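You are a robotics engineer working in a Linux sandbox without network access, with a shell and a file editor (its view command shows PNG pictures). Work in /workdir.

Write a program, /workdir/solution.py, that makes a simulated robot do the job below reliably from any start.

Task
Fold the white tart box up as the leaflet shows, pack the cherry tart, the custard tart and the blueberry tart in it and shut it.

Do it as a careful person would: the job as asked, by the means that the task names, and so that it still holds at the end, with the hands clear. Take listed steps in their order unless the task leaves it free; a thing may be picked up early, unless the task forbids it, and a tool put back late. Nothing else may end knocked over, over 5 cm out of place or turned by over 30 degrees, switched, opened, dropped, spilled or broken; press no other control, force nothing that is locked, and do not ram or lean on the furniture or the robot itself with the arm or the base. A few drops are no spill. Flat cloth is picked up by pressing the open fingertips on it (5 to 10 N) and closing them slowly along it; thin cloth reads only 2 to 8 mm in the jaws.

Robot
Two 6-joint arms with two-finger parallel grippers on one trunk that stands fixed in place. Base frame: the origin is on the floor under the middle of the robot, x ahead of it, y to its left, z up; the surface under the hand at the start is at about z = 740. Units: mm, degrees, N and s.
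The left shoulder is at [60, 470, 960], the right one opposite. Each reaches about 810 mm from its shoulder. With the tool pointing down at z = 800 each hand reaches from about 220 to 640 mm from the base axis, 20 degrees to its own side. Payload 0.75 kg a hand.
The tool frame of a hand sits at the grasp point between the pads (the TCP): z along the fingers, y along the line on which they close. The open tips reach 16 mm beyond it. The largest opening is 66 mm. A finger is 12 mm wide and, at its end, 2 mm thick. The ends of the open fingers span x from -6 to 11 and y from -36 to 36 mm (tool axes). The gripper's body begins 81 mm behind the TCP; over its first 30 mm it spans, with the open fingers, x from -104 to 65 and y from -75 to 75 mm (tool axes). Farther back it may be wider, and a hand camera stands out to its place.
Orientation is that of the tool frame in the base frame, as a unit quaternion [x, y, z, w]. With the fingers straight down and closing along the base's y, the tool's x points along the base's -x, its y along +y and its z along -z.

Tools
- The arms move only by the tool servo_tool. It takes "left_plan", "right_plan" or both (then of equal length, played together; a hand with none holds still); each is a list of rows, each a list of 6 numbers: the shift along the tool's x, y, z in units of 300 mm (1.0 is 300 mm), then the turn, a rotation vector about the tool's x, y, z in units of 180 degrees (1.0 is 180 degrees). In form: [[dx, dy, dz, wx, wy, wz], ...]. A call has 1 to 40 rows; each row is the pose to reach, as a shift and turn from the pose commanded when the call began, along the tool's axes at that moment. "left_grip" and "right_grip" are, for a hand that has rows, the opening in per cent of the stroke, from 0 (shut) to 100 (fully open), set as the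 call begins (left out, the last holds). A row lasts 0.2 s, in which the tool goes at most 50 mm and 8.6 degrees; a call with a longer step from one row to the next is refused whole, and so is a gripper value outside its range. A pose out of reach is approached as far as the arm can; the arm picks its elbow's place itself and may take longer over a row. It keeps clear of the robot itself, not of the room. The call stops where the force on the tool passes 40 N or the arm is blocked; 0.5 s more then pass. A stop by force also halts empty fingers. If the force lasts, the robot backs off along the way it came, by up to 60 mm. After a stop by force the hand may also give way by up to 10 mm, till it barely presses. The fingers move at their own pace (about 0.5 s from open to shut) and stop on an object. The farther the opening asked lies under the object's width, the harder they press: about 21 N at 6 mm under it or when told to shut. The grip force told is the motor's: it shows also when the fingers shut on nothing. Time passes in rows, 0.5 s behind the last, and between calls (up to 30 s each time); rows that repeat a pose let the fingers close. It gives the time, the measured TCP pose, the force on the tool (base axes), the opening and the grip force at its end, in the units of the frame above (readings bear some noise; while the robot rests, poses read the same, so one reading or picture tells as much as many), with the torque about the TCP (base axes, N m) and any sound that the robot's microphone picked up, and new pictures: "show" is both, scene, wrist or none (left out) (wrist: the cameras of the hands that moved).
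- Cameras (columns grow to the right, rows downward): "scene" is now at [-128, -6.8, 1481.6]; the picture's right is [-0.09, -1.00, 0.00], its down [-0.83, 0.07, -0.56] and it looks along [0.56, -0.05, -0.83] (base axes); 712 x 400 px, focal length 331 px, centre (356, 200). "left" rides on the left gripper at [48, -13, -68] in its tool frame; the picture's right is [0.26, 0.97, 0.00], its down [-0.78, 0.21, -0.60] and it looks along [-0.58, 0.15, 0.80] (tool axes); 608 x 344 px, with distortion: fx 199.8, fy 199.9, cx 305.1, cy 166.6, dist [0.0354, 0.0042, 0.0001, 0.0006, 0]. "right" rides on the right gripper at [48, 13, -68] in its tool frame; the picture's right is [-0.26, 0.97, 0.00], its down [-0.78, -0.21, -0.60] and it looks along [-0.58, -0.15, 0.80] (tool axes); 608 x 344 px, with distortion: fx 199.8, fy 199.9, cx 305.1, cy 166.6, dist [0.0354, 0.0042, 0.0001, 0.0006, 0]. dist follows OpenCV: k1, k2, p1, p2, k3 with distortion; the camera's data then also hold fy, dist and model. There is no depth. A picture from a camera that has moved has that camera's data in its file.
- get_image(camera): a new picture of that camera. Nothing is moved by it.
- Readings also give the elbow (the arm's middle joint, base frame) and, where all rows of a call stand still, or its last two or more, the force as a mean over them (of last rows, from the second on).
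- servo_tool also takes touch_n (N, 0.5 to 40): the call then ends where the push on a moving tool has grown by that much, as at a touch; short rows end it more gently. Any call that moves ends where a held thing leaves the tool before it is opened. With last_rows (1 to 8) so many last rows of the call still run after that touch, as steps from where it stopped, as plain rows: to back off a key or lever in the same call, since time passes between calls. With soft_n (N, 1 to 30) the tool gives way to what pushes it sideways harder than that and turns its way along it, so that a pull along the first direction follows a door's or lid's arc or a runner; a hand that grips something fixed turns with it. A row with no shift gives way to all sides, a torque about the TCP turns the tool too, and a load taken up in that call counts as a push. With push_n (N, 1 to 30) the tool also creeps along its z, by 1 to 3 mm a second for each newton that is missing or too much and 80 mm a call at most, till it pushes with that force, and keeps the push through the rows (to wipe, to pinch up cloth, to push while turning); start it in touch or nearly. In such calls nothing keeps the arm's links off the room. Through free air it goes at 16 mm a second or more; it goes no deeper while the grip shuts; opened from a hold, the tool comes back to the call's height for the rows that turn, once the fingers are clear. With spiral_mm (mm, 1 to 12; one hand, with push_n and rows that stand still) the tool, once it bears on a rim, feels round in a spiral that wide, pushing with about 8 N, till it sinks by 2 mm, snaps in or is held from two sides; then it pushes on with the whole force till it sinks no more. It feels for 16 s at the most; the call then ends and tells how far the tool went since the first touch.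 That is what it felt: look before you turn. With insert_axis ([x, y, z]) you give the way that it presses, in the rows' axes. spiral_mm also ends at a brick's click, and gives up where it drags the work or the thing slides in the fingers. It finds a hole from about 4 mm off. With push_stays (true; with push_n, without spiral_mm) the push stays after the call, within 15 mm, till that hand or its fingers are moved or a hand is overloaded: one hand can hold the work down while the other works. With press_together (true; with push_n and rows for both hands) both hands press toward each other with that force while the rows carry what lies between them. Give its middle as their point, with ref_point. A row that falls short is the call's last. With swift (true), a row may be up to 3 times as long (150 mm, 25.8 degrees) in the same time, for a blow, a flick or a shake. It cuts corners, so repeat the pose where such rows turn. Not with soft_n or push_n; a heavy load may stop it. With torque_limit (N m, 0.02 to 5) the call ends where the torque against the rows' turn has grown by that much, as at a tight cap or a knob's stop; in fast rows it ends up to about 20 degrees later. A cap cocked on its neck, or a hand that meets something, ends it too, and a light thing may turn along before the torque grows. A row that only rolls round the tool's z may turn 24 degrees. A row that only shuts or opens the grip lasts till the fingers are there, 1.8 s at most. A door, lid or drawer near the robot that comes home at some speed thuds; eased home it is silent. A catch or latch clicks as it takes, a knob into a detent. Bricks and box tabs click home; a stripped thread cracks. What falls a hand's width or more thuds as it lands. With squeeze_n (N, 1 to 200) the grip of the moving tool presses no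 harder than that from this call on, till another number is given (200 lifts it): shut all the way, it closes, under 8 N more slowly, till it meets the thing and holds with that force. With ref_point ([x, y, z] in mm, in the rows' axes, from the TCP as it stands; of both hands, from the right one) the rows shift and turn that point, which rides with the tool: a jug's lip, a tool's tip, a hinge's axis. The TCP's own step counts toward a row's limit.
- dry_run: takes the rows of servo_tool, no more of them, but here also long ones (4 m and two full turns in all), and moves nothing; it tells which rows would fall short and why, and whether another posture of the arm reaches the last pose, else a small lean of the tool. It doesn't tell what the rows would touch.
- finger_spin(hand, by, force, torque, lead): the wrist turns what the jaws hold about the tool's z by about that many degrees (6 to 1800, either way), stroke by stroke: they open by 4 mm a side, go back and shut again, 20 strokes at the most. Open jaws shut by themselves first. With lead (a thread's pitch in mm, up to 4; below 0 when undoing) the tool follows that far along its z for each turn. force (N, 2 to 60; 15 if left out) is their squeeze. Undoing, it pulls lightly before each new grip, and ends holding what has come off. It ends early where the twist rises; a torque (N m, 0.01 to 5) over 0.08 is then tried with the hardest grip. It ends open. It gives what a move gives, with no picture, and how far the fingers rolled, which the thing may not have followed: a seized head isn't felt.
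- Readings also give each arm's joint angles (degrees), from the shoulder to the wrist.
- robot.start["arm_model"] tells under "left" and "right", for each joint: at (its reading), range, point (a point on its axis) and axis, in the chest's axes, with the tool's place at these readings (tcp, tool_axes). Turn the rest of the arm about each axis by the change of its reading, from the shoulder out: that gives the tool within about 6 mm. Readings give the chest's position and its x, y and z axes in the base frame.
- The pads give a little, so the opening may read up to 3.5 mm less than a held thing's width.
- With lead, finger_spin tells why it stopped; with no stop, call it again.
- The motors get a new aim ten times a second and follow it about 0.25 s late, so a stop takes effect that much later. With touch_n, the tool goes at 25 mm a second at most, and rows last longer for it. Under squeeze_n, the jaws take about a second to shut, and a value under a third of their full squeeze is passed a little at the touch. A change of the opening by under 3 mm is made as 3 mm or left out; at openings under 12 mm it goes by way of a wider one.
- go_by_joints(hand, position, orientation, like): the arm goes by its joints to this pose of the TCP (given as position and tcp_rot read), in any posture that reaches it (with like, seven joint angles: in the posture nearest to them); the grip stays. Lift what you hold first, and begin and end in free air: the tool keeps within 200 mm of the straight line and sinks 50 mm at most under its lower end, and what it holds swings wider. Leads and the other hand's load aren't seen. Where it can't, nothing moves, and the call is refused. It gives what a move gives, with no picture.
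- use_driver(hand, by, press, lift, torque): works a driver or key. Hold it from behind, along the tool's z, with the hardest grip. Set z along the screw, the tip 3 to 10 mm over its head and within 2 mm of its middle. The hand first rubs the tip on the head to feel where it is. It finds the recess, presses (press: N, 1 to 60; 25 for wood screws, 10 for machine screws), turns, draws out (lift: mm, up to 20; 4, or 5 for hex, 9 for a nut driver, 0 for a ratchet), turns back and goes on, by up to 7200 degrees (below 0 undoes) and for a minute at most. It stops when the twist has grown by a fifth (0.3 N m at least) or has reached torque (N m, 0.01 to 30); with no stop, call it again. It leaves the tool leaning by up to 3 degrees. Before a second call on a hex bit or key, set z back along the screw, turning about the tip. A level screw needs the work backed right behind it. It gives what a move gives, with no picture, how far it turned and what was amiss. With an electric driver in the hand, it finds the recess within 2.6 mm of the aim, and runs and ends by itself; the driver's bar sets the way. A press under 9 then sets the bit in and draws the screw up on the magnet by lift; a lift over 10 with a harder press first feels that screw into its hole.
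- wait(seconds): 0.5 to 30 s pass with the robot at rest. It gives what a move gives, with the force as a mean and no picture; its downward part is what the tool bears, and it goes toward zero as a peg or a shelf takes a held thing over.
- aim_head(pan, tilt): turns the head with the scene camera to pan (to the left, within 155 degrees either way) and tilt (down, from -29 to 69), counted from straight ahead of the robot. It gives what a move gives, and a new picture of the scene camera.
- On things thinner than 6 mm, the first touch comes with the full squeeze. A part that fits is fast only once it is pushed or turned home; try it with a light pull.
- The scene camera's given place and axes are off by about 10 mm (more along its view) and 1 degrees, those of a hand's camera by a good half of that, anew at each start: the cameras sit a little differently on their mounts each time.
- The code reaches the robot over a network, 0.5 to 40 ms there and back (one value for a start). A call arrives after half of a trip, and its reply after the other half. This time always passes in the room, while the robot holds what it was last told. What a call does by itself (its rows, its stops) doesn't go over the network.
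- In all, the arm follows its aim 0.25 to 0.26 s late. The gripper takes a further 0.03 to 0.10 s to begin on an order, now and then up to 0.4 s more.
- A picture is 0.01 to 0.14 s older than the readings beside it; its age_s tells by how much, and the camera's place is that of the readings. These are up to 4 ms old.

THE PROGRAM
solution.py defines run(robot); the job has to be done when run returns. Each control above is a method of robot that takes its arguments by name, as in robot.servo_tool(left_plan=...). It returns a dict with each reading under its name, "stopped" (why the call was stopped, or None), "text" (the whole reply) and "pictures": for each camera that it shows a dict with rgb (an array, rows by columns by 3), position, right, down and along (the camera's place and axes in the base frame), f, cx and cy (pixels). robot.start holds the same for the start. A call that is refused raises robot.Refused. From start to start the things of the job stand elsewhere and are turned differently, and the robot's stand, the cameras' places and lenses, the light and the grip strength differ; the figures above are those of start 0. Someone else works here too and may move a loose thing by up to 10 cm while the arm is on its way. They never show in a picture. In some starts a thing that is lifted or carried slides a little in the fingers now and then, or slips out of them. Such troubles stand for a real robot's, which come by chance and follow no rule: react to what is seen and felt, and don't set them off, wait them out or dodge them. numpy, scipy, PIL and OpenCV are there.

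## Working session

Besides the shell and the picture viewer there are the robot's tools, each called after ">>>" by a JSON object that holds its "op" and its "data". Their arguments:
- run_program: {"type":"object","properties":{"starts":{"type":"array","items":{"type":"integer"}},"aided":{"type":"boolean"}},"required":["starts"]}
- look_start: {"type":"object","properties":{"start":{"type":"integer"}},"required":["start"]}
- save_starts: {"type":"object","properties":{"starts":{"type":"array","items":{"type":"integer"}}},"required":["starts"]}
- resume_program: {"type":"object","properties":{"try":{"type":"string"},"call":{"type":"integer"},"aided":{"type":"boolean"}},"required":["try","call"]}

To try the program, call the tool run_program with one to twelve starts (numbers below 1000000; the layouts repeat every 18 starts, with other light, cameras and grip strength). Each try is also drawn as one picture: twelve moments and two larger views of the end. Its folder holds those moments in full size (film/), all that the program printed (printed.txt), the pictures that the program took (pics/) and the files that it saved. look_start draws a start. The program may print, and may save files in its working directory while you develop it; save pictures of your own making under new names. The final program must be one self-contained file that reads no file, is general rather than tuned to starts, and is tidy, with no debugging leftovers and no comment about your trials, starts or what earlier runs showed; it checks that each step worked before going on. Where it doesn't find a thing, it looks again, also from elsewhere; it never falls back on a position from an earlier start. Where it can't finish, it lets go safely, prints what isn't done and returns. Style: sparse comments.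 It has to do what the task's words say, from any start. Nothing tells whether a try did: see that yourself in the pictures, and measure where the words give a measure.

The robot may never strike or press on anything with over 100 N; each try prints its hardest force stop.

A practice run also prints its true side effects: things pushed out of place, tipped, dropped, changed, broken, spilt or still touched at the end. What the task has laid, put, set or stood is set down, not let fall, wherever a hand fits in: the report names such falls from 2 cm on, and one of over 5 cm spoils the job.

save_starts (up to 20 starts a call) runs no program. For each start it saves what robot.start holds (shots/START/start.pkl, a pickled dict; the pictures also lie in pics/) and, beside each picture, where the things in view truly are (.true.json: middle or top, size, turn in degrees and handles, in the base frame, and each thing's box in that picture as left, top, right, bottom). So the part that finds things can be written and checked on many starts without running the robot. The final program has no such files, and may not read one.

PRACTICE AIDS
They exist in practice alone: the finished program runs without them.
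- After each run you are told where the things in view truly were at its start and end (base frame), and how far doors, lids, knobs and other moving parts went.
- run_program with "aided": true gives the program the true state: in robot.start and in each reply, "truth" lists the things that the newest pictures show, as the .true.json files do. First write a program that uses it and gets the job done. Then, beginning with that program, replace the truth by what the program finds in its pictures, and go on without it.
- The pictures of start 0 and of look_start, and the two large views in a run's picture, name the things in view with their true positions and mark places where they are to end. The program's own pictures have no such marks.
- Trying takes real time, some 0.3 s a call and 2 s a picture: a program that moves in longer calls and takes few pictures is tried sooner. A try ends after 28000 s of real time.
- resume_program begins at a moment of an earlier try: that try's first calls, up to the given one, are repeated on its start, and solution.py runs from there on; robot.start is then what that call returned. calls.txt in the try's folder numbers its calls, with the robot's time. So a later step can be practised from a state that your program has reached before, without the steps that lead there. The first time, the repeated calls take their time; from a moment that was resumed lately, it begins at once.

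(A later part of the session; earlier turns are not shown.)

```bash
cd /workdir; sed -n 1,420p src/e_job.py
```

```text
# ---------------------------------------------------------------- moving the tarts and the box

PAD = TIP - [0, 0, 8]
SPOTS = [[-38, -26, 0], [32, -26, 0], [0, 28, 0]] + [[x, y, 0] for x in (-44, 0, 40) for y in (-38, 0, 38)]
BENCH, FRONT_BENCH = (435, -15, -82), (395, -30, -80)
SIDES_UP = {'far side': 90, 'far front ear': -36, 'far back ear': -36, 'near side': 90}
LATER = [Box(flat_pose(*BENCH), SIDES_UP), Box(flat_pose(*FRONT_BENCH), {**SIDES_UP, 'near front ear': 90})]
PLACES = [(x, y, yaw) for x in range(395, 456, 20) for y in (-45, -30, -15, 0, 20, 40, 60, 80)
          for yaw in (-88, -82, -76, -70)]
RUN_UP = np.array([[200, -25, 0], [345, -25, 0], [345, 25, 0], [200, 25, 0]])  # where the right hand comes in low


def stretch(P):
    return np.min([norm(P - shoulder(hand)[:2], axis=-1) for hand in SIGN], 0)


class Carrier(Looker):
    def __init__(self, robot):
        super().__init__(robot)
        self.stuck = set()  # tarts that no hand can set aside for now

    def see_to(self, what, done, action, guesses=(), tries=5):
        """Repeat an action until a look shows that it has worked."""
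        for attempt in range(tries):
            if done():
                return
            try:
                action(attempt)
            except Failed as trouble:
                print('%s: %s' % (what, trouble))
                self.clear_hands()
            self.look(*guesses)
        if not done():
            raise Failed('could not ' + what)

    def grasps(self, hand, kind, centre, height, axis=UP):
        """Poses with the pads across a tart's rim, at each slant and spin of the hand, and the room that each has."""
        if abs(axis[2]) > .9:
            turns = [bearing(shoulder(hand)[:2] - centre) + np.array(sorted(range(-90, 91, 15), key=abs))]
        else:
            turns = [[bearing(axis)], [bearing(-axis)]]
        return [best([flat_pose(*centre + 5 * axis[:2], turn) @ place(ry(slant) @ DOWN @ rz(spin), height * UP, PAD)
                      for turn in some], lambda T: self.ease(hand, [shift(0, 0, 68) @ T, T], OPEN - 3, [kind]))
                for some in turns for slant in (8, 16, 24, 33, 42) for spin in (180, 0)]

    def pad_height(self, centre, tilt):
        inside = abs(tf(inv(self.box.base), [*centre, TABLE])[:2]).max() < 80
        return np.interp(tilt, [11, 34, 66, 97, 180], [13, 21, 22, 26, 9]) + CARD * inside

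    def ways(self, kind, start, axis=UP):
        """A function that gives, for a goal, the hand and its two poses to take a tart there, and their room.
        A tart that has fallen over is set down so that it tips back."""
        picks = {hand: self.grasps(hand, kind, start, self.pad_height(start, tilt_of(axis)), axis) for hand in SIGN}
        limit = np.interp(tilt_of(axis), [0, 66, 180], [11, 34, 97])

        def way(goal):
            found, level = [(None, -999)], self.pad_height(goal, 0)
            for hand in [hand for hand in picks if max(room for _, room in picks[hand]) > -27]:
                for (pick, first), (put, second) in product(picks[hand], self.grasps(hand, kind, goal, level)):
                    tilt = tilt_of(put[:3, :3] @ pick[:3, :3].T @ axis)
                    awkward = tilt_of(-pick[:3, 2]) + tilt_of(-put[:3, 2]) + 4 * max(0, tilt + 11 - limit)
                    if tilt < limit:
                        put = shift(0, 0, self.pad_height(goal, tilt) - level) @ put
                        found.append(((hand, pick, put), min(0, first, second) - awkward / 12))
            return max(found, key=lambda way: way[1])
        return way

    def move_tart(self, kind, choose):
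        """Carry a tart by the way that `choose` picks, once a look from close above bears its place out."""
        for _ in range(4):
            start, axis = self.tarts[kind], self.axes[kind]
            hand, pick, put = need(choose(self.ways(kind, start, axis)))
            self.retreat(OTHER[hand])
            self.hover(hand, pick, 75, grip=OPEN, squeeze_n=200)
            self.check_tart(hand, kind)
            if kind in self.unsure or self.packed(kind):
                break
            if norm(self.tarts[kind] - start) < 14 and self.axes[kind] @ axis > .95:
                self.carry(kind, hand, shift(*self.tarts[kind] - start, 0) @ pick, put)
                return self.check_tart(hand, kind)
        raise Failed('the %s tart is not where it seemed to be' % kind)

    def carry(self, kind, hand, pick, put):
        """Take a tart softly by its sides and set it down."""
        arm, base = self.arm[hand], self.box.base
        held = lambda: 35 < arm.width < 57
        self.go(hand, shift(0, 0, 26 + 20 * (self.axes[kind][2] < .9)) @ pick)
        self.settle(hand)
        self.go(hand, pick, step=8)
        self.unsure.add(kind)
        self.go(hand, pick, grip=30, squeeze_n=3, hold=8)
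        if not held():
            self.set_down(hand, pick, 0)
            raise Failed('the fingers have missed the %s tart' % kind)
        del self.tarts[kind]
        passing = np.linspace(tf(pick, PAD), tf(put, PAD), 40)
        height = 70 if norm(self.things(())[:, None, :2] - passing[:, :2], axis=2).min() < 45 else 30
        try:
            self.hover(hand, put, height, carrying=True)
            if height > 30:
                self.box_at(self.follow(base, [self.view('scene')], ())[1].base)
            if apart(base, self.box.base, (0, 0, 0))[0] > 8:
                self.hover(hand, pick, height, carrying=True)
                put = pick
            if not held():
                raise Failed('the %s tart has slipped out of the fingers' % kind)
            self.set_down(hand, put)
        except Failed as trouble:
            if held() and 'left the tool' not in str(trouble):
                self.hover(hand, pick, height, carrying=True)
                self.set_down(hand, pick)
            raise
        finally:
            self.tarts[kind] = tf(arm.goal, PAD)[:2]

    def set_down(self, hand, T, above=24):
        if above:
            self.go(hand, shift(0, 0, above) @ T, carrying=True)
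            self.settle(hand)
            self.go(hand, T, step=8, carrying=True)
        self.go(hand, T, grip=OPEN - 3, squeeze_n=200, hold=2)
        self.rise(hand, 90)

    def clearance(self, boxes, passing=()):
        """How far each cell of the table is from the ground that some boxes and the work on them take up."""
        ground = [outline for box in [*boxes, *passing] for outline in box.corners()]
        ground += [tf(box.base, RUN_UP) for box in boxes if box.angle['near front ear'] > 78 > box.angle['front']]
        return self.room.grid.distance(self.room.grid.paint(ground))

    def stuck_gap(self, *ground):
        return min([self.room.grid.read(self.clearance(*ground), self.tarts[kind])[0] - 37 for kind in self.stuck],
                   default=99)

    def free_spots(self, kind, clearance):
        """Places on the table for a tart, the nearest first."""
        grid, start = self.room.grid, self.tarts[kind]
        free = ((clearance > 48) & (self.room.edge > 38) & (self.room.obstacle > 65) & (stretch(grid.points) < 655)
                & (grid.points[..., 0] > 285) & (grid.points[..., 1] < 330))
        for other in set(self.tarts) - {kind}:
            free &= norm(grid.points - self.tarts[other], axis=2) > 63
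        spots = grid.points[free]
        while len(spots):
            spot = spots[(norm(spots - start, axis=1) + 2 * np.maximum(stretch(spots) - 600, 0)).argmin()]
            spots = spots[norm(spots - spot, axis=1) > 25]
            yield spot

    def set_aside(self, kind, *clearances):
        def choose(way):
            spots = [spot for clearance in clearances for spot in islice(self.free_spots(kind, clearance), 12)]
            return way(need(best(spots, lambda spot: way(spot)[1] + 8)))

        self.move_tart(kind, choose)

    def clear_way(self, route):
        """Set aside the tarts that lie in the way of the box, or that its walls would put out of reach."""
        def in_the_way(kind):
            near = self.room.grid.read(now, self.tarts[kind]) < (29 if kind in self.stuck else 38)
            return (near or self.axes[kind][2] < .9) and not self.packed(kind)

        boxes = [Box(base, self.box.angle) for base in route]
        now = self.clearance(boxes[-1:], boxes)
        early = self.box.angle['far side'] > 70 > self.box.angle['near side']
        remote = {kind for kind, centre in self.tarts.items() if early and stretch(centre) > 662}
        for _ in range(9):
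            blocking = list(filter(in_the_way, self.tarts))
            if not (blocking or remote):
                return
            kind = min(blocking or remote, key=lambda kind: self.tarts[kind][1])
            remote.discard(kind)
            self.clear_hands()
            try:
                self.set_aside(kind, self.clearance(boxes[-1:] + LATER, boxes), now)
            except Failed as trouble:
                print('set the %s tart aside: %s' % (kind, trouble))
                if blocking and isinstance(trouble, NoRoom):
                    self.stuck.add(kind)
                    break
            self.find_tarts()
        raise Failed('the tarts are in the way')

    def pack(self, kind):
        """Put a tart in the box, or nearer to it if no hand gets it there in one go."""
        def choose(way):
            others = [centre for other, centre in self.tarts.items() if other != kind]
            goal = best(tf(self.box.base, SPOTS)[:, :2], lambda spot: norm(others - spot, axis=1).min() - 58)[0]
            found = way(goal)
            if found[1] < -20:
                spots = sorted(self.free_spots(kind, self.clearance([self.box])), key=lambda spot: norm(spot - goal))
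                relay, room = best(spots[:25], lambda spot: min(way(spot)[1] + 12, self.ways(kind, spot)(goal)[1] + 18))
                return way(relay) if room > found[1] + 18 else found
            return found

        if self.axes[kind][2] < .9:
            self.set_aside(kind, self.clearance([self.box]))
        else:
            self.move_tart(kind, choose)

    def pack_tarts(self):
        for _ in range(14):
            self.find_tarts()
            left = [kind for kind in TARTS if not self.packed(kind)]
            if not left:
                return
            try:
                self.pack(left[0])
            except Failed as trouble:
                print('pack the %s tart: %s' % (left[0], trouble))
            self.clear_hands()
            self.look()
        raise Failed('could not pack the %s tart' % left[0])

    def drag(self, route):
        """Press on the flat box with the open fingertips and draw it along."""
        hand, arm = 'left', self.arm['left']
        spots = [place(rz(spin) @ DOWN, [x, 0, CARD]) for x in (-60, 0, 50) for spin in (0, 180, 90, 270)]
        spot = need(best(spots, lambda T: self.ease(hand, [base @ T for base in route[::4]], 50)))
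        T = self.approach(hand, spot, grip=50)
        self.go(hand, shift(0, 0, 6) @ T)
        self.settle(hand)
        self.go(hand, T, press=8, rows=3)
        self.go(hand, route[-1] @ spot, step=10, turn=3)
        self.insist(hand)
        arm.goal = arm.pose
        self.go(hand, shift(0, 0, 4) @ arm.goal, press=0)
        self.rise(hand, 90)

    def slide(self, route):
        """Take the box by its far side and slide it along."""
        hand = 'left'
        side = Box(np.eye(4), self.box.angle).frames()['far side']
        grasps = [place(ry(lean) @ DOWN @ rz(spin), tf(side, [x, 108.5, CARD / 2]))
                  for lean in (0, -10, 10, -20, -30) for x in (-30, -55, 0, 30) for spin in (0, 180)]
        grasp = need(best(grasps, lambda T: min(self.ease(hand, [base @ T for base in route[::4]], 40, CREASES),
                                                self.ease(hand, [route[0] @ T], 40, ['far side']))))
        T = self.approach(hand, grasp, 90, grip=40)
        self.go(hand, T)
        self.settle(hand, 1.5)
        self.go(hand, T, grip=0, squeeze_n=16, hold=4, free=False)
        try:
            self.go(hand, *[shift(0, 0, 1.5) @ base @ grasp for base in route[1:]], step=15, turn=4)
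            self.settle(hand, 2)
        finally:
            self.box_at(min(route, key=lambda base: sum(apart(base @ grasp, self.arm[hand].pose))))
        self.go(hand, route[-1] @ grasp, grip=30, hold=2, free=False)
        self.rise(hand, 90)

    def route(self, goal):
        """Poses of the box on its way to a goal, near the robot and clear of the leaflet."""
        def at(t, dip, power):
            x, y, _ = (start + (goal - start) * t)[:3, 3]
            return flat_pose(x - dip * sin(180 * t), y, yaw_of(start) + turn * t ** power)

        def room(route):
            rooms = [min(self.gap_at(base), self.room.support(base[:2, 3]) - 55, base[0, 3] - min(335, start[0, 3]))
                     for base in route[2:]]
            return min(*rooms, 3 * self.stuck_gap([], [Box(base, self.box.angle) for base in route]) + 12)

        start = self.box.base
        turn = wrap(yaw_of(goal) - yaw_of(start))
        dips = [1.4 * abs(turn), .7 * abs(turn), 0, 40]
        return best([[at(t, dip, power) for t in np.linspace(0, 1, 17)] for dip in dips for power in (.6, 1, 2, 4)],
                    room)[0]

    def gap_at(self, base):
        return self.room.gap(Box(base, self.box.angle).rims()) - 18

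    def room_at(self, base, rooms):
        """The least of the rooms that a step would have with the box elsewhere, and no tart or other hand about."""
        box = self.box
        self.box, self.alone = Box(base, box.angle), True
        least = min(self.room.support(base[:2, 3]) - 50, self.stuck_gap([self.box]))
        for room in rooms():
            least = min(least, room)
            if least < -40:
                break
        self.box, self.alone = box, False
        return least

    def better_place(self, rooms, bench):
        """Where a step has more room than it has now, if it needs more."""
        start = self.box.base
        here = self.room_at(start, rooms)
        if here > -8:
            return None
        if self.box.angle['far side'] < 70:
            shifts = [(x, y) for x in range(-120, 121, 20) for y in range(-160, 161, 20)]
            places = [shift(*d, 0) @ start for d in sorted(shifts, key=norm)]
        else:
            places = [flat_pose(*p) for p in sorted(PLACES, key=lambda p: norm(np.subtract(p, bench) * [1, 1, 3]))]
        goal, there = best([base for base in places if self.gap_at(base) > 0],
                           lambda base: self.room_at(base, rooms) - 4)
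        return goal if there > here + 2 else None

    def bring(self, rooms, bench=BENCH):
        """Get the box to where a step has room, and the tarts out of its way."""
        self.stuck = set()
        for attempt in range(7):
            goal = self.better_place(rooms, bench) if attempt < 6 else None
            try:
                if goal is None:
                    return self.clear_way([self.box.base])
                self.find_tarts()
                route = self.route(goal)
                self.clear_way(route)
                self.drag(route) if self.box.angle['far side'] < 70 else self.slide(route)
            except Failed as trouble:
                print('make room: %s' % trouble)
                self.clear_hands()
            self.look()
        raise Failed('no room can be made for the next step')


# ---------------------------------------------------------------- folding

def fingertip(side, width=OPEN):
    return TIP + [0, side * width / 2, 0]


class Stance:
    """Poses of a hand that rolls about its inner fingertip, which stands just behind a crease."""

    def __init__(self, box, name, along, flip, lean, inset):
        self.box, self.name, self.flip = box, name, flip
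        self.foot = np.array([along, -inset, 0.])
        self.R = ry(lean) @ DOWN @ rz(90 - 90 * flip)
        self.floor = CARD

    def frame(self):
        return self.box.crease(self.name) @ shift(0, 0, -CARD / 2)

    def at(self, width):
        return fingertip(-self.flip, width)

    def pose(self, roll, width, height=CARD):
        return self.frame() @ place(rx(roll) @ self.R, self.foot + [0, 0, height + self.floor - CARD], self.at(width))

    def settle_on(self, T, width):
        """Take the place where the fingertip has come to stand; gives the hand's roll there."""
        p = tf(inv(self.frame()) @ T, self.at(width))
        self.foot[:2], self.floor = p[:2], p[2]
        return deg(np.arcsin(self.flip * T[2, 1]))


STANDS = {'far side': (-45, -65, -15, 15, 45, 65), 'near side': (45, 65, 25, 0, -25, -50), 'far wing': (0, 30),
          'near wing': (0, -30), 'flap': (0, 30, -30), 'top': (0, -25, 25, -50, 50)}
FRONT = ('front', 'top', 'inner')
FRONT_STATES = [LOCKED] + [{'front': a, 'top': share * a, 'inner': b}
                           for a in range(0, 61, 6) for share in (0, .6, 1) for b in (18, 36, 54, 70)]


class Folder(Carrier):
    def __init__(self, robot):
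        super().__init__(robot)
        self.lifted, self.shallow = set(), set()

    def stance(self, hand, name, inset, rolls):
        """How the hand best stands astride a crease, one fingertip `inset` behind it, and the room that it has."""
        def room(stance):
            outer = tf(stance.pose(0, OPEN), fingertip(stance.flip))
            poses = [stance.pose(0, OPEN, 90)] + [stance.pose(roll, width) for roll, width in rolls]
            return min(2 * (self.room.support(outer) - 16), self.ease(hand, poses, OPEN, (name, 'inner')))

        return best([Stance(self.box, name, along, flip, lean, inset)
                     for lean in (0, 6, -6, 12, -12) for along in STANDS[name] for flip in (1, -1)], room)

    def lifting_stance(self, hand, name):
        reach, angle = (57.7, 40) if name == 'top' else (length_of(name), 53)
        return self.stance(hand, name, min(11, 62 - reach), [(-4, OPEN), (angle / 2, 60), (angle, 60)]), reach, angle

    def stand(self, hand, stance, roll, width, force):
        self.approach(hand, inv(self.box.base) @ stance.pose(roll, width), 90, grip=width)
        self.go(hand, stance.pose(roll, width, 30), stance.pose(roll, width, 8), step=10)
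        self.settle(hand)
        self.go(hand, stance.pose(roll, width, 3.5), press=force, rows=4, at=stance.at(width * .6))

    def roll_to(self, hand, stance, roll, width, brace=0, press=20, **options):
        """Roll about the pressed inner fingertip; brace takes part of the jaws' pull off that fingertip."""
        self.go(hand, stance.pose(roll, width), press=press, at=stance.at(width),
                push=-brace * stance.frame()[:2, 1], turn=4, rows=2, **options)

    def drop_edge(self, hand, stance):
        arm = self.arm[hand]
        roll = stance.settle_on(arm.pose, arm.width)
        widths = np.linspace(arm.width, OPEN, 2 + int((OPEN - arm.width) / 9))[1:]
        self.roll_to(hand, stance, roll, arm.width, press=12)
        for roll, width in [(roll, w) for w in widths] + [(3, OPEN)]:
            self.roll_to(hand, stance, roll, width, press=10, grip=width)
        self.go(hand, stance.pose(3, OPEN, 10), press=0, rows=2)
        self.go(hand, stance.pose(0, OPEN, 80))

    def lift_edge(self, hand, name, squeeze):
        """Raise a panel off the table: one fingertip pins the card behind the crease, the other presses on the
        panel's edge from outside and lifts it as the hand rolls."""
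        arm, (found, reach, angle) = self.arm[hand], self.lifting_stance(hand, name)
        stance = need(found)
        width = reach - stance.foot[1] + 4
        self.stand(hand, stance, -4, width, 14)
        level = stance.settle_on(arm.pose, arm.width)
        heights = lambda: tf(arm.pose, [fingertip(stance.flip, arm.width), stance.at(arm.width)])[:, 2]
        ground, inner = heights()
        # Shift the load to the inner fingertip until the outer one barely touches the table.
        for level in level + np.arange(1, 8) * .45:
            self.roll_to(hand, stance, level, width)
            before, (outer, inner) = inner, heights()
            ground = min(ground, outer)
            if outer > ground + .3 and inner > before - .25:
                break
        stance.settle_on(arm.pose, arm.width)
        self.roll_to(hand, stance, level, width - 4, 2, grip=reach - 10, squeeze_n=squeeze, hold=2)
        for roll in (level + .8, angle * .35, angle * .7, angle):
            if arm.width > reach - 6:
                self.roll_to(hand, stance, roll, arm.width - (roll > 5) * 2, 4)
                if arm.width > reach - 6 and roll > 25:
                    self.lifted.add(name)
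        self.wait(3)
        self.drop_edge(hand, stance)

    def fold_over(self, hand, name, angle, seconds):
```

```bash
cd /workdir; sed -n 420,811p src/e_job.py; cat src/f_run.py
```

```text
    def fold_over(self, hand, name, angle, seconds):
        """Fold a raised panel: one fingertip pins the card behind the crease, the other closes on the panel and
        stands it up, and the hand rolls over with it."""
        arm, reach = self.arm[hand], length_of(name)
        last, edge = min(angle - 93, 48), reach * cos(self.box.angle[name])
        inset = min(max(12 * (angle < 130), (reach * sin(angle - 90 - last) + CARD) / cos(last)), OPEN - 6 - edge)
        stance = need(self.stance(hand, name, inset, [(0, OPEN), (last / 2, 30), (last, 12)]))
        self.stand(hand, stance, -1, OPEN, 16)
        stance.settle_on(arm.pose, arm.width)
        roll, stuck = -1.5, False
        for _ in range(14):
            if arm.width < inset * cos(roll) + 17:
                break
            if stuck and roll >= last:
                return self.drop_edge(hand, stance)
            roll, aim = min(roll + 17 * stuck, last), arm.width - 7
            self.roll_to(hand, stance, roll, aim + 3 * stuck, 2, grip=aim, squeeze_n=12)
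            stuck = arm.width > aim + 3.5 and arm.grip_force > 7
        self.roll_to(hand, stance, last, arm.width)
        if arm.width > 24:
            self.roll_to(hand, stance, last, arm.width / 2 + 4, grip=arm.width / 2 + 4)
        if angle < 130:
            self.roll_to(hand, stance, last, inset * cos(last), grip=inset * cos(last), hold=3)
        else:
            self.roll_to(hand, stance, last, 3 + inset / 5, grip=0, squeeze_n=200 if 'side' in name else 14, hold=3)
        if seconds:
            self.wait(seconds)
        self.roll_to(hand, stance, last, arm.width, press=9)
        for roll, width in ((last, arm.width + 9), (last / 2, inset + 14), (0, inset + 22)):
            self.roll_to(hand, stance, roll, width, press=9, grip=width)
        self.go(hand, stance.pose(0, width, 10), press=0, rows=2)
        self.go(hand, stance.pose(0, width + 16, 24), stance.pose(0, width + 16, 80), grip=width + 16)
        self.box.angle.update({ear: -36. for ear in CREASES if PANELS[ear][0] == name})
        # From a low start the jaws can't reach far enough in to push a side's ears out of the way.
        self.shallow = {name} if 'side' in name and edge > 35 else set()

    def crease(self, name, angle, seconds, enough):
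        """Fold a flat panel so far that it stays up."""
        def action(attempt):
            self.bring(lambda: [self.lifting_stance('left', name)[0][1]])
            if self.box.angle[name] < 20:
                self.lift_edge('left', name, 11 + min(attempt, 3) if self.box.angle[name] < 4 else 7.5)
            else:
                self.fold_over('left', name, angle, seconds)

        guesses = [span(name, 0, 108)] + [span(ear, -52, 0) for ear in CREASES if PANELS[ear][0] == name]
        self.see_to('fold the ' + name, lambda: self.box.angle[name] > enough and name not in self.shallow, action,
                    guesses, 10)

    def raise_inner(self):
        """Make the inner wall stand off the table, so that a finger gets under it. The pictures may show too
        little of this, so it also counts that the jaws have held its edge on the way up."""
        def action(attempt):
            self.bring(lambda: [self.lifting_stance('right', 'top')[0][1]])
            self.lift_edge('right', 'top', 11 + min(attempt, 3) if raised() < 4 else 7.5)

        raised = lambda: sum(self.box.angle[name] for name in FRONT)
        self.lifted.discard('top')
        self.clear_hands()
        self.see_to('raise the inner wall', lambda: raised() > 10 or 'top' in self.lifted, action,
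                    [span('inner', 0, 40)], 7)
        self.clear_hands()

    def holding(self, hand, x, slant, z=CARD):
        return place(ry(SIGN[hand] * slant) @ DOWN @ rz(180 * (hand == 'left')), [x, 0, z + 2])

    def hold_rooms(self, hand, x, slant, z=CARD):
        T = self.box.base @ self.holding(hand, x, slant, z)
        yield 2 * (self.room.support(tf(T, TIP)) - 18)
        yield self.ease(hand, [shift(0, 0, 60) @ T, T], 0, CREASES)

    def hold(self, hand, x, slant, z=CARD, width=0):
        """Pin the box to the table with the fingertips, the hand leaning away along it."""
        if not self.arm[hand].press:
            self.retreat(OTHER[hand])
            T = self.approach(hand, self.holding(hand, x, slant, z), grip=width)
            self.go(hand, shift(0, 0, 5) @ T)
            self.settle(hand, 1.5)
            self.go(hand, T, press=15, rows=4)

    def ear_held(self, name, grasp, angle):
        box, side = self.box, PANELS[name][0]
        upright = box.crease(side) @ pose(rx(90)) @ inv(PANELS[side][1]) @ PANELS[name][1]
        return blend(box.crease(name), upright, min(1, abs(angle - box.angle[name]) / 30)) @ pose(rx(angle)) @ grasp

    def ear_grasp(self, hand, name):
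        up = np.sign(self.box.crease(name)[2, 0])
        grasps = [place(rz(-up * slant) @ ry(-90 * up) @ rz(spin), [up * 11, 40 - slant / 8, 0])
                  for slant in (10, 20, 0, 30, -10, -20) for spin in (90, -90)]

        def room(grasp):
            poses = [self.ear_held(name, grasp, a) for a in np.linspace(self.box.angle[name], 150, 7)]
            return self.ease(hand, [shift(0, 0, 55) @ poses[0]] + poses, 20, (name, PANELS[name][0]))

        return best(grasps, room)

    def twist_ear(self, hand, name):
        """Take an ear by its faces and twist it round its upright crease."""
        grasp = need(self.ear_grasp(hand, name))
        held = lambda *angles: [self.ear_held(name, grasp, a) for a in angles]
        self.approach(hand, inv(self.box.base) @ held(self.box.angle[name])[0], 90, grip=36)
        now = self.box.angle[name]
        self.go(hand, *held(now), step=15)
        self.settle(hand, 1.5)
        self.go(hand, *held(now), grip=0, squeeze_n=18, hold=4, free=False)
        self.go(hand, *held(*np.linspace(now, 150, 20)[1:]), free=False)
        self.wait(4)
        self.go(hand, *held(*np.linspace(150, 88, 8)[1:]), free=False)
        self.go(hand, *held(88), grip=24, hold=2, free=False)
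        self.rise(hand, 90)

    def fold_ears(self, end):
        hand, holder, bench = ('right', (-50, 30), FRONT_BENCH) if end == 'front' else ('left', (86, 30, 55), BENCH)
        ears = ['far %s ear' % end, 'near %s ear' % end]

        def rooms():
            yield from self.hold_rooms(OTHER[hand], *holder)
            yield from (self.ear_grasp(hand, ear)[1] + 6 for ear in ears if self.box.angle[ear] < 78)

        def action(ear):
            self.bring(rooms, bench)
            self.hold(OTHER[hand], *holder, width=50 * (end == 'back'))
            self.twist_ear(hand, ear)

        for ear in ears:
            self.see_to('fold the ' + ear, lambda: self.box.angle[ear] > 78, lambda _: action(ear), [span(ear, -52, 108)])
        self.clear_hands()

    def at_front(self, turn, finger, x, z, slant, width=0):
        """The right hand with its jaws along the box; finger 1 is the one ahead, -1 the one behind."""
        return self.box.base @ place(ry(slant) @ DOWN @ rz(turn), [x, 0, z], fingertip(-finger * np.sign(turn), width))

    def curling_turn(self):
        return best((90, -90), lambda turn: self.ease('right', [
            self.at_front(turn, 1, 215, 4, 45), self.at_front(turn, -1, 91, 41, 0, 40),
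            self.at_front(turn, -1, 91, 2, 0, 30)], 30, CREASES))

    def raise_front(self, turn):
        """Stand the front wall up, with one finger behind it and the other over the inner wall."""
        hand, angle = 'right', self.box.angle
        lead, trail = partial(self.at_front, turn, 1), partial(self.at_front, turn, -1)
        stroke = lambda *path: self.go(hand, *[lead(x, z, 45) for x, z in path], step=6, free=False)
        if angle['front'] > 30 and angle['top'] + angle['inner'] > 70:
            self.go(hand, self.approach(hand, inv(self.box.base) @ trail(150, 50, 45, 46), 110, grip=46), step=15)
            return self.jaws_at(turn, (116, 27, 45, 46), (103, 34, 45, 46), (88, 36, 45, 46), (88, 40, 45, 32))
        if angle['front'] < 15:
            self.go(hand, self.approach(hand, inv(self.box.base) @ lead(216, 3.5, 45), grip=0), step=15)
            self.settle(hand)
            stroke((191, 3.5))
            stroke((187, 17), (180, 32), (167, 48))
        else:
            self.approach(hand, inv(self.box.base) @ lead(200, 20, 45), 130, grip=0)
            stroke((200, 20))
        stroke((165, 4), (143, 3))
        stroke((140, 14), (133, 28), (122, 40), (110, 48), (100, 51))
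        self.jaws_at(turn, (103, 55, 45, 13), (101, 52, 45, 28))
        for x, z in ((76, 70), (70, 64), (67, 56), (70, 57)):
            self.go(hand, lead(x, z, 45, 28), step=5, free=False)

    def jaws_at(self, turn, *steps):
        """Lead the right hand's outer fingertip along the front wall: x, z, slant and opening for each step."""
        for x, z, slant, width in steps:
            self.go('right', self.at_front(turn, -1, x, z, slant, width), grip=width, step=8, turn=4, rows=3, free=False)

    def curl_front(self):
        """Curl the front wall up and the inner wall over and down, and press its tabs home."""
        hand, turn = 'right', need(self.curling_turn())
        trail, jaws = partial(self.at_front, turn, -1), partial(self.jaws_at, turn)
        self.raise_front(turn)
        # The narrow top of the wall is creased first, or the inner wall would take all of the bending.
        jaws((88, 44, 45, 22), (87, 46, 45, 16))
        for force in (8, 14, 19):
            self.go(hand, trail(87, 46, 45, 16), press=force, at=fingertip(-np.sign(turn), 16), rows=3, hold=2)
        self.wait(4)
        self.go(hand, trail(89, 46, 45, 16), press=0, rows=3, free=False)
        jaws((92, 40, 40, 26), (95, 33, 22, 38), (94, 25, 0, 42), (93, 15, 0, 35), (92, 9, 0, 30), (92, 7, 0, 23),
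             (92, 7, 0, 16), (92, 8, 0, 10))
        self.go(hand, trail(91, 9, 0, 9), grip=0, rows=3, hold=3, free=False)
        for force in (8, 14, 20, 26):
            if self.clicks < 2:
                self.go(hand, trail(91, 6, 0, 9), press=force, rows=3, hold=2)
        self.go(hand, trail(91, 8, 0, 9), press=0, rows=3, free=False)
        jaws((95, 9, 0, 20))
        self.go(hand, trail(95, 90, 0, 20), free=False)
        self.box.angle.update(LOCKED)

    def lock_front(self):
        def rooms():
            yield self.room.support(tf(self.box.base, [92, 0, 0])) - 33
            yield from self.hold_rooms('left', -50, 30)
            yield self.curling_turn()[1]

        def action(attempt):
            if attempt > 1:
                self.raise_inner()
            self.bring(rooms)
            self.hold('left', -50, 30, width=30)
            self.curl_front()

        def press(attempt):
            self.hold('right', 86, 20, 55, 66 - 36 * (attempt % 2))
            for force in (22, 27, 31)[:attempt + 2]:
                if self.clicks < 2:
                    self.go('right', self.arm['right'].goal, press=force, rows=4, hold=3)
            self.clear_hands()

        self.see_to('lock the front wall', lambda: self.box.angle['inner'] > 85, action, [FRONT_STATES])
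        self.box.angle.update(LOCKED)
        self.clear_hands()
        try:
            self.see_to('press the tabs home', lambda: self.clicks > 1, press, tries=3)
        except Failed as trouble:
            print(trouble)


# ---------------------------------------------------------------- the lid

SHUT = {'back': 88., 'lid': 93., 'flap': 86.}
TUCKED_OR_NOT = ([Hidden(lid=lid, flap=92) for lid in (81, 85, 89)]
                 + [{'lid': lid, 'flap': flap} for lid in (77, 81, 85, 89) for flap in (52, 40, 25, 10)])
LID_STATES = [[Hidden(SHUT)] + [{'back': back, 'lid': lid, 'flap': flap} for back in range(34, 89, 6)
                                for lid in range(0, 91, 6) for flap in (56, 10)],
              [Hidden({'near wing': 91})] + span('near wing', 0, 24),
              [Hidden({'far wing': 91})] + span('far wing', 0, 24)]


class Job(Folder):
    def wing_held(self, side, lean, slip, angle):
        """The left hand on a wing while the lid is swung up about the back wall's crease."""
        hinge = self.box.crease('back')
        turn = lambda a: hinge @ pose(rx(a)) @ inv(hinge) @ self.box.base
        wing = Box(np.eye(4), {**self.box.angle, 'back': 0}).frames()['far wing' if side > 0 else 'near wing']
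        p = tf(turn(angle), tf(wing, [-204, 104 * side, CARD / 2]))
        return place(turn(angle - slip * angle / 55)[:3, :3] @ ry(-lean) @ DOWN @ rz(180), p)

    def wing_grasp(self):
        return best([(side, lean, slip) for lean, slip in ((35, 0), (35, 12), (25, 20)) for side in (1, -1)],
                    lambda way: self.ease('left', [self.wing_held(*way, a) for a in (0, 18, 36, 55)], 30, CREASES))

    def lift_lid(self):
        hand, way = 'left', need(self.wing_grasp())
        held = lambda *angles: [self.wing_held(*way, a) for a in angles]
        now = self.box.angle['back']
        self.go(hand, self.approach(hand, inv(self.box.base) @ held(now)[0], grip=30), step=15)
        self.settle(hand, 1.5)
        self.go(hand, *held(now), grip=0, squeeze_n=14, hold=3)
        self.go(hand, *held(*np.linspace(now, 55, 13)[1:]), free=False)
        self.wait(3)
        self.go(hand, *held(*np.linspace(55, 27, 6)[1:]), free=False)
        self.go(hand, *held(27), grip=26, hold=2, free=False)
        self.go(hand, self.arm[hand].goal @ shift(0, 0, -50))
        self.rise(hand, 150)

    def behind(self, x, z, tilt, width=OPEN):
        """The left hand from behind the box, its jaws one above the other and the upper fingertip at x, z."""
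        return self.box.base @ place(ry(-tilt) @ DOWN @ rz(-90), [x, 0, z], fingertip(-1, width))

    def under_lid(self, radius, angle, tilt, width=OPEN):
        """The same with the fingertip under the lid, which is in line with the back wall."""
        x, z = -89 - radius * cos(angle) - 3 * sin(angle), 1.5 + radius * sin(angle) - 3 * cos(angle)
        return self.behind(x, z, tilt, width)

    def raise_back(self):
        hand, under, now = 'left', self.under_lid, self.box.angle['back']
        self.go(hand, self.approach(hand, inv(self.box.base) @ under(255, now - 5, 60, 0), 150 + 2 * now, grip=0))
        self.settle(hand, 2)
        self.go(hand, under(203, now - 5, 60, 0), under(203, max(now, 30), 60, 0), under(203, 45, 65, 0), step=12)
        self.go(hand, under(195, 60, 70), grip=OPEN, step=12)
        self.go(hand, under(100, 66, 70), step=12)
        self.go(hand, under(92, 80, 70), under(92, 95, 70), step=6)
        self.wait(4)
        self.go(hand, *[under(100, a, 72) for a in (80, 65, 55)], under(135, 42, 75), step=10)
        self.go(hand, under(150, 36, 75), self.behind(-300, 110, 75), step=12)
        self.box.angle['back'] = 42.

    def lid_rooms(self):
        yield from self.hold_rooms('right', 80, 45, 60)
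        yield self.ease('left', [self.under_lid(255, 13, 60, 0), self.under_lid(195, 60, 70), self.behind(-300, 110, 75),
                                 self.under_lid(92, 95, 70)], OPEN, CREASES)
        yield self.wing_grasp()[1] if self.box.angle['back'] < 14 else self.tucking_turn()[1]

    def open_lid(self):
        def action(_):
            self.bring(self.lid_rooms)
            self.hold('right', 30, 15)
            self.lift_lid() if self.box.angle['back'] < 14 else self.raise_back()

        self.clear_hands()
        self.see_to('raise the back wall', lambda: self.box.angle['back'] > 35, action, [span('back', 0, 56)], 6)
        self.clear_hands()

    def at_flap(self, turn, elevation, fold):
        """The right hand astride the flap's crease, one fingertip on the lid and one on the flap, and its opening."""
        lid = lambda u, v: (-89 + u * cos(elevation) - v * sin(elevation), 54.5 + u * sin(elevation) + v * cos(elevation))
        x, z = lid(168.4 + 32 * cos(fold) + 1.5 * sin(fold), 1.5 * cos(fold) - 32 * sin(fold))
        back, up = np.subtract(lid(143, 1.5), (x, z)) * [-1, 1]
        width = np.hypot(back, up)
        return self.at_front(turn, -1, x, z, max(25, deg(np.arctan2(up, back))), width), width

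    def tucking_turn(self):
        return best((90, -90), lambda turn: self.ease('right', [self.at_flap(turn, *state)[0] for state in
                                                                ((42, 60), (20, 112), (12, 108))], 50, CREASES))

    def tip_lid(self):
        """The left hand tips the lid over and stays behind the box, while the right one pins it."""
        under = partial(self.under_lid, width=54)
        self.hold('right', 83, 45, 57, 40)
        self.go('left', self.approach('left', inv(self.box.base) @ self.behind(-300, 110, 75), 200, grip=54))
        self.go('left', under(150, 36, 75), under(135, 42, 75), under(100, 55, 72), under(92, 70, 70),
                under(92, 90, 70), step=8)
        self.go('left', *[self.behind(-92 + 54 * cos(t), 44 + 54 * sin(t), t, 54) for t in (70, 60, 50, 40)], step=3)
        self.box.angle.update({'back': 90., 'lid': 56., 'near back ear': 90., 'far back ear': 90.})
        T = self.arm['right'].goal
        self.go('right', shift(0, 0, 4) @ T, press=0, rows=2)
        self.go('right', T @ shift(0, 0, -30), shift(0, 0, -25) @ T @ shift(0, 0, -90))
        self.rise('right', 190)
        self.look(span('lid', 40, 76), span('flap', 0, 80))

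    def tuck_flap(self, turn):
        """The right hand bends the flap in and brings the lid down until the flap is behind the inner wall."""
        hand, fold = 'right', min(self.box.angle['flap'], 62)
        self.swing(hand, self.at_flap(turn, 42, fold)[0], grip=62)
        self.settle(hand, 1.5)
        for state in ((30, 62), (25, 80), (22, 97), (21, 118), (17, 118), (12, 112)):
            T, width = self.at_flap(turn, *state)
            self.go(hand, T, grip=width, step=5, turn=4, rows=3, free=False)
        # Were the jaws opened first, the lid would rise and let the flap out.
        self.go(hand, self.at_front(turn, 1, 51, 82, 35, width), self.at_front(turn, 1, 51, 75, 20, width), free=False)
        self.go(hand, self.at_front(turn, 1, 51, 73, 20, 56), grip=56, rows=4, free=False)
        self.box.angle.update(back=88., lid=85., flap=92.)

    def tucked(self):
        return self.box.angle['back'] + self.box.angle['lid'] > 160 and self.box.angle['flap'] > 75

    def close_lid(self, attempt):
        if not self.tucked():
            self.bring(self.lid_rooms)
        turn = need(self.tucking_turn())
        on_lid = lambda z: self.at_front(turn, 1, 51, z, 20, 56)
        if self.tucked():
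            self.approach('right', inv(self.box.base) @ on_lid(73), grip=56)
        else:
            self.tip_lid()
            self.tuck_flap(turn)
            self.look(TUCKED_OR_NOT)
        if self.tucked() or attempt > 1:
            self.go('right', on_lid(60), step=4, free=False)
            self.go('right', on_lid(55), press=8, at=fingertip(-np.sign(turn), 56), rows=4)
            self.wait(10)
            self.box.angle.update(SHUT)
            if not self.parked('left'):
                self.go('left', self.arm['left'].goal @ shift(0, 0, -60), step=10)
            self.go('right', on_lid(62), press=0, rows=3)
        self.rise('right', 110 if self.tucked() else 200)
        self.clear_hands()
        self.wait(5)

    def is_shut(self):
        angle = self.box.angle
        return self.tucked() and angle['back'] + angle['lid'] > 175 and min(angle['near wing'], angle['far wing']) > 70

    def fold_box(self):
        self.get_bearings()
        self.crease('far side', 154, 5, 84)
        self.bring(lambda: (self.lifting_stance(*work)[0][1] for work in (('right', 'top'), ('left', 'near side'))))
        self.survey(6)
        self.crease('near side', 154, 5, 84)
        self.raise_inner()
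        self.fold_ears('front')
        self.lock_front()
        self.fold_ears('back')
        for wing in ('far wing', 'near wing'):
            self.crease(wing, 154, 5, 83)
        self.crease('flap', 120, 0, 50)
        self.open_lid()

    def shut_box(self):
        self.see_to('shut the lid', self.is_shut, self.close_lid, LID_STATES, 4)

    def do(self):
        stages = {'fold the box': self.fold_box, 'pack the tarts': self.pack_tarts, 'shut the box': self.shut_box}
        for i, stage in enumerate(stages.values()):
            try:
                stage()
            except (Failed, self.robot.Refused) as trouble:
                print('Not done: %s (%s).' % (', '.join(list(stages)[i:]), trouble))
                with suppress(Failed, self.robot.Refused):
                    self.clear_hands()
                return
        print('The box is folded, packed and shut.')
        if self.clicks < 2:
            print('Not sure: the tabs of the inner wall were not heard to click home.')


def run(robot):
    Job(robot).do()
```

```bash
cd /workdir; cat runs/075_start62/printed.txt | cut -c1-260; echo ------; cat runs/075_start55/printed.txt | cut -c1-260
```

```text
# 29 (397 5 -94) err [-11.6  -6.   -0.8] sh0.92
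calls 35 real 74
Traceback (most recent call last):
  File "solution.py", line 2153, in run
    try: script(j)
         ~~~~~~^^^
  File "solution.py", line 2156, in script
    def script(s): s.do()
                   ~~~~^^
  File "solution.py", line 2024, in do
    stage()
    ~~~~~^^
  File "solution.py", line 2003, in fold_box
    self.get_bearings()
    ~~~~~~~~~~~~~~~~~^^
  File "solution.py", line 2122, in get_bearings
    if not STATE: super().get_bearings()
                  ~~~~~~~~~~~~~~~~~~~~^^
  File "solution.py", line 1063, in get_bearings
    self.survey(8)
    ~~~~~~~~~~~^^^
  File "solution.py", line 2120, in survey
    super().survey(n)
    ~~~~~~~~~~~~~~^^^
  File "solution.py", line 1115, in survey
    self.sight(hand)
    ~~~~~~~~~~^^^^^^
  File "solution.py", line 2082, in sight
    n=len(s.calibration.sights); super().sight(name); s.robot.log[-1]['tag']='sight'
                                 ~~~~~~~~~~~~~^^^^^^
  File "solution.py", line 1069, in sight
    view, box = self.view(name, (15, 3)), Box(self.box.base, self.box.angle)
                ~~~~~~~~~^^^^^^^^^^^^^^^
  File "solution.py", line 2085, in view
    v=super().view(name,slack); e=s.robot.log[-1]; e['camera']=v.camera
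  File "solution.py", line 1034, in view
    camera = self.calibration.camera(name, self.calibration.joints(name, picture))
  File "solution.py", line 874, in camera
    return fk(name, joints + arm.error(joints)) @ self.mounts[name] @ nudge(arm.cal[12:])
                             ~~~~~~~~~^^^^^^^^
  File "solution.py", line 209, in error
    return cal[:6] + cal[6:12] * gravity_torque(self.hand, q)
                                 ~~~~~~~~~~~~~~^^^^^^^^^^^^^^
  File "solution.py", line 171, in gravity_torque
    T, P, A = chain(hand, q)
              ~~~~~^^^^^^^^^
  File "solution.py", line 133, in chain
    R1 = rz(s * q[0])
                ~^^^
TypeError: 'NoneType' object is not subscriptable
------
# 28 (388 39 -96) err [-6.2  6.4  0.3] sh0.95
  sight rejected right 34
  sight rejected right 46
# 49 (388 39 -96) err [-6.4 -2.7 -0. ] sh0.95
# 52 (388 39 -96) err [-4.5  0.7  0. ] sh0.95
== 53 fold the far side t107
# 77 (387 38 -96) fs=2 ffe=0 fbe=0 err [-4.4  0.5  0. ] sh0.95
# 103 (380 40 -95) fs=29 ffe=0 fbe=0 err [-3.9  0.5  0.3] sh0.90 SAW fbe=-7/0
# 107 (380 40 -95) err [-3.8  0.4  0.2] sh0.91 SAW fbe=-6/0
  NOTE 122 stopped (left hand): the force on the tool passed its limit at 40 N 
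# 129 (375 31 -96) fs=77 ffe=1 fbe=0 err [-4.2  0.3  0.1] sh0.91
# 154 (374 28 -97) fs=81 ffe=-1 fbe=-1 err [-3.3  0.5  0.1] sh0.69 SAW fs=-2/81
# 158 (374 28 -97) err [-4.1  0.5  0.1] sh0.69 SAW fs=-2/81
# 177 (382 24 -98) fs=75 ffe=-1 fbe=-1 err [-3.9  0.7 -0. ] sh0.93
# 202 (380 22 -99) fs=85 ffe=-10 fbe=-10 err [-3.6  0.6  0. ] sh0.74 SAW fs=-6/85 SAW ffe=2/-10 SAW fbe=0/-10
# 206 (380 22 -99) err [-3.7  0.6 -0. ] sh0.73 SAW fs=-7/85 SAW ffe=2/-10 SAW fbe=0/-10
# 225 (392 16 -101) fs=82 ffe=-10 fbe=-10 err [-3.9  0.5  0.1] sh0.82
  slide 229 to (435 0 -76)
  slide 249 to (435 0 -76)
  NOTE 282 stopped in row 5 (left hand): the force on the tool passed its limit at 40 N 
fold the far side: the left hand was stopped (stopped in row 5 (left hand): the force on the tool passed its limit at 40 N (the readings are from after the stop); the commanded pose is now the measured one)
# 286 (414 27 -76) fs=87 ffe=-10 fbe=-31 err [-3.7  0.5  0. ] sh0.88 SAW fbe=-4/-31
# 289 (414 27 -76) err [-4.1  0.4 -0.1] sh0.67 SAW fs=-8/89 SAW ffe=-50/-31 SAW fbe=-4/-31
  NOTE 291 stopped in row 11 (left hand): the force on the tool passed its limit at 50 N 
fold the far side: the left hand was stopped (stopped in row 11 (left hand): the force on the tool passed its limit at 50 N (the readings are from after the stop); the commanded pose is now the measured one)
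# 294 (414 27 -76) fs=89 ffe=-31 fbe=-31 err [-4.2  0.6  0. ] sh0.89 SAW fbe=-53/-31
# 297 (414 27 -76) err [-4.2  0.3 -0.1] sh0.68 SAW fs=-8/89 SAW ffe=1/-31 SAW fbe=-54/-31
  NOTE 299 stopped in row 11 (left hand): the force on the tool passed its limit at 55 N 
fold the far side: the left hand was stopped (stopped in row 11 (left hand): the force on the tool passed its limit at 55 N (the readings are from after the stop); the commanded pose is now the measured one)
# 302 (414 27 -76) fs=89 ffe=-31 fbe=-31 err [-4.2  0.6  0. ] sh0.89 SAW fbe=-53/-31
Not done: fold the box, pack the tarts, shut the box (could not fold the far side).
calls 302 real 494
```

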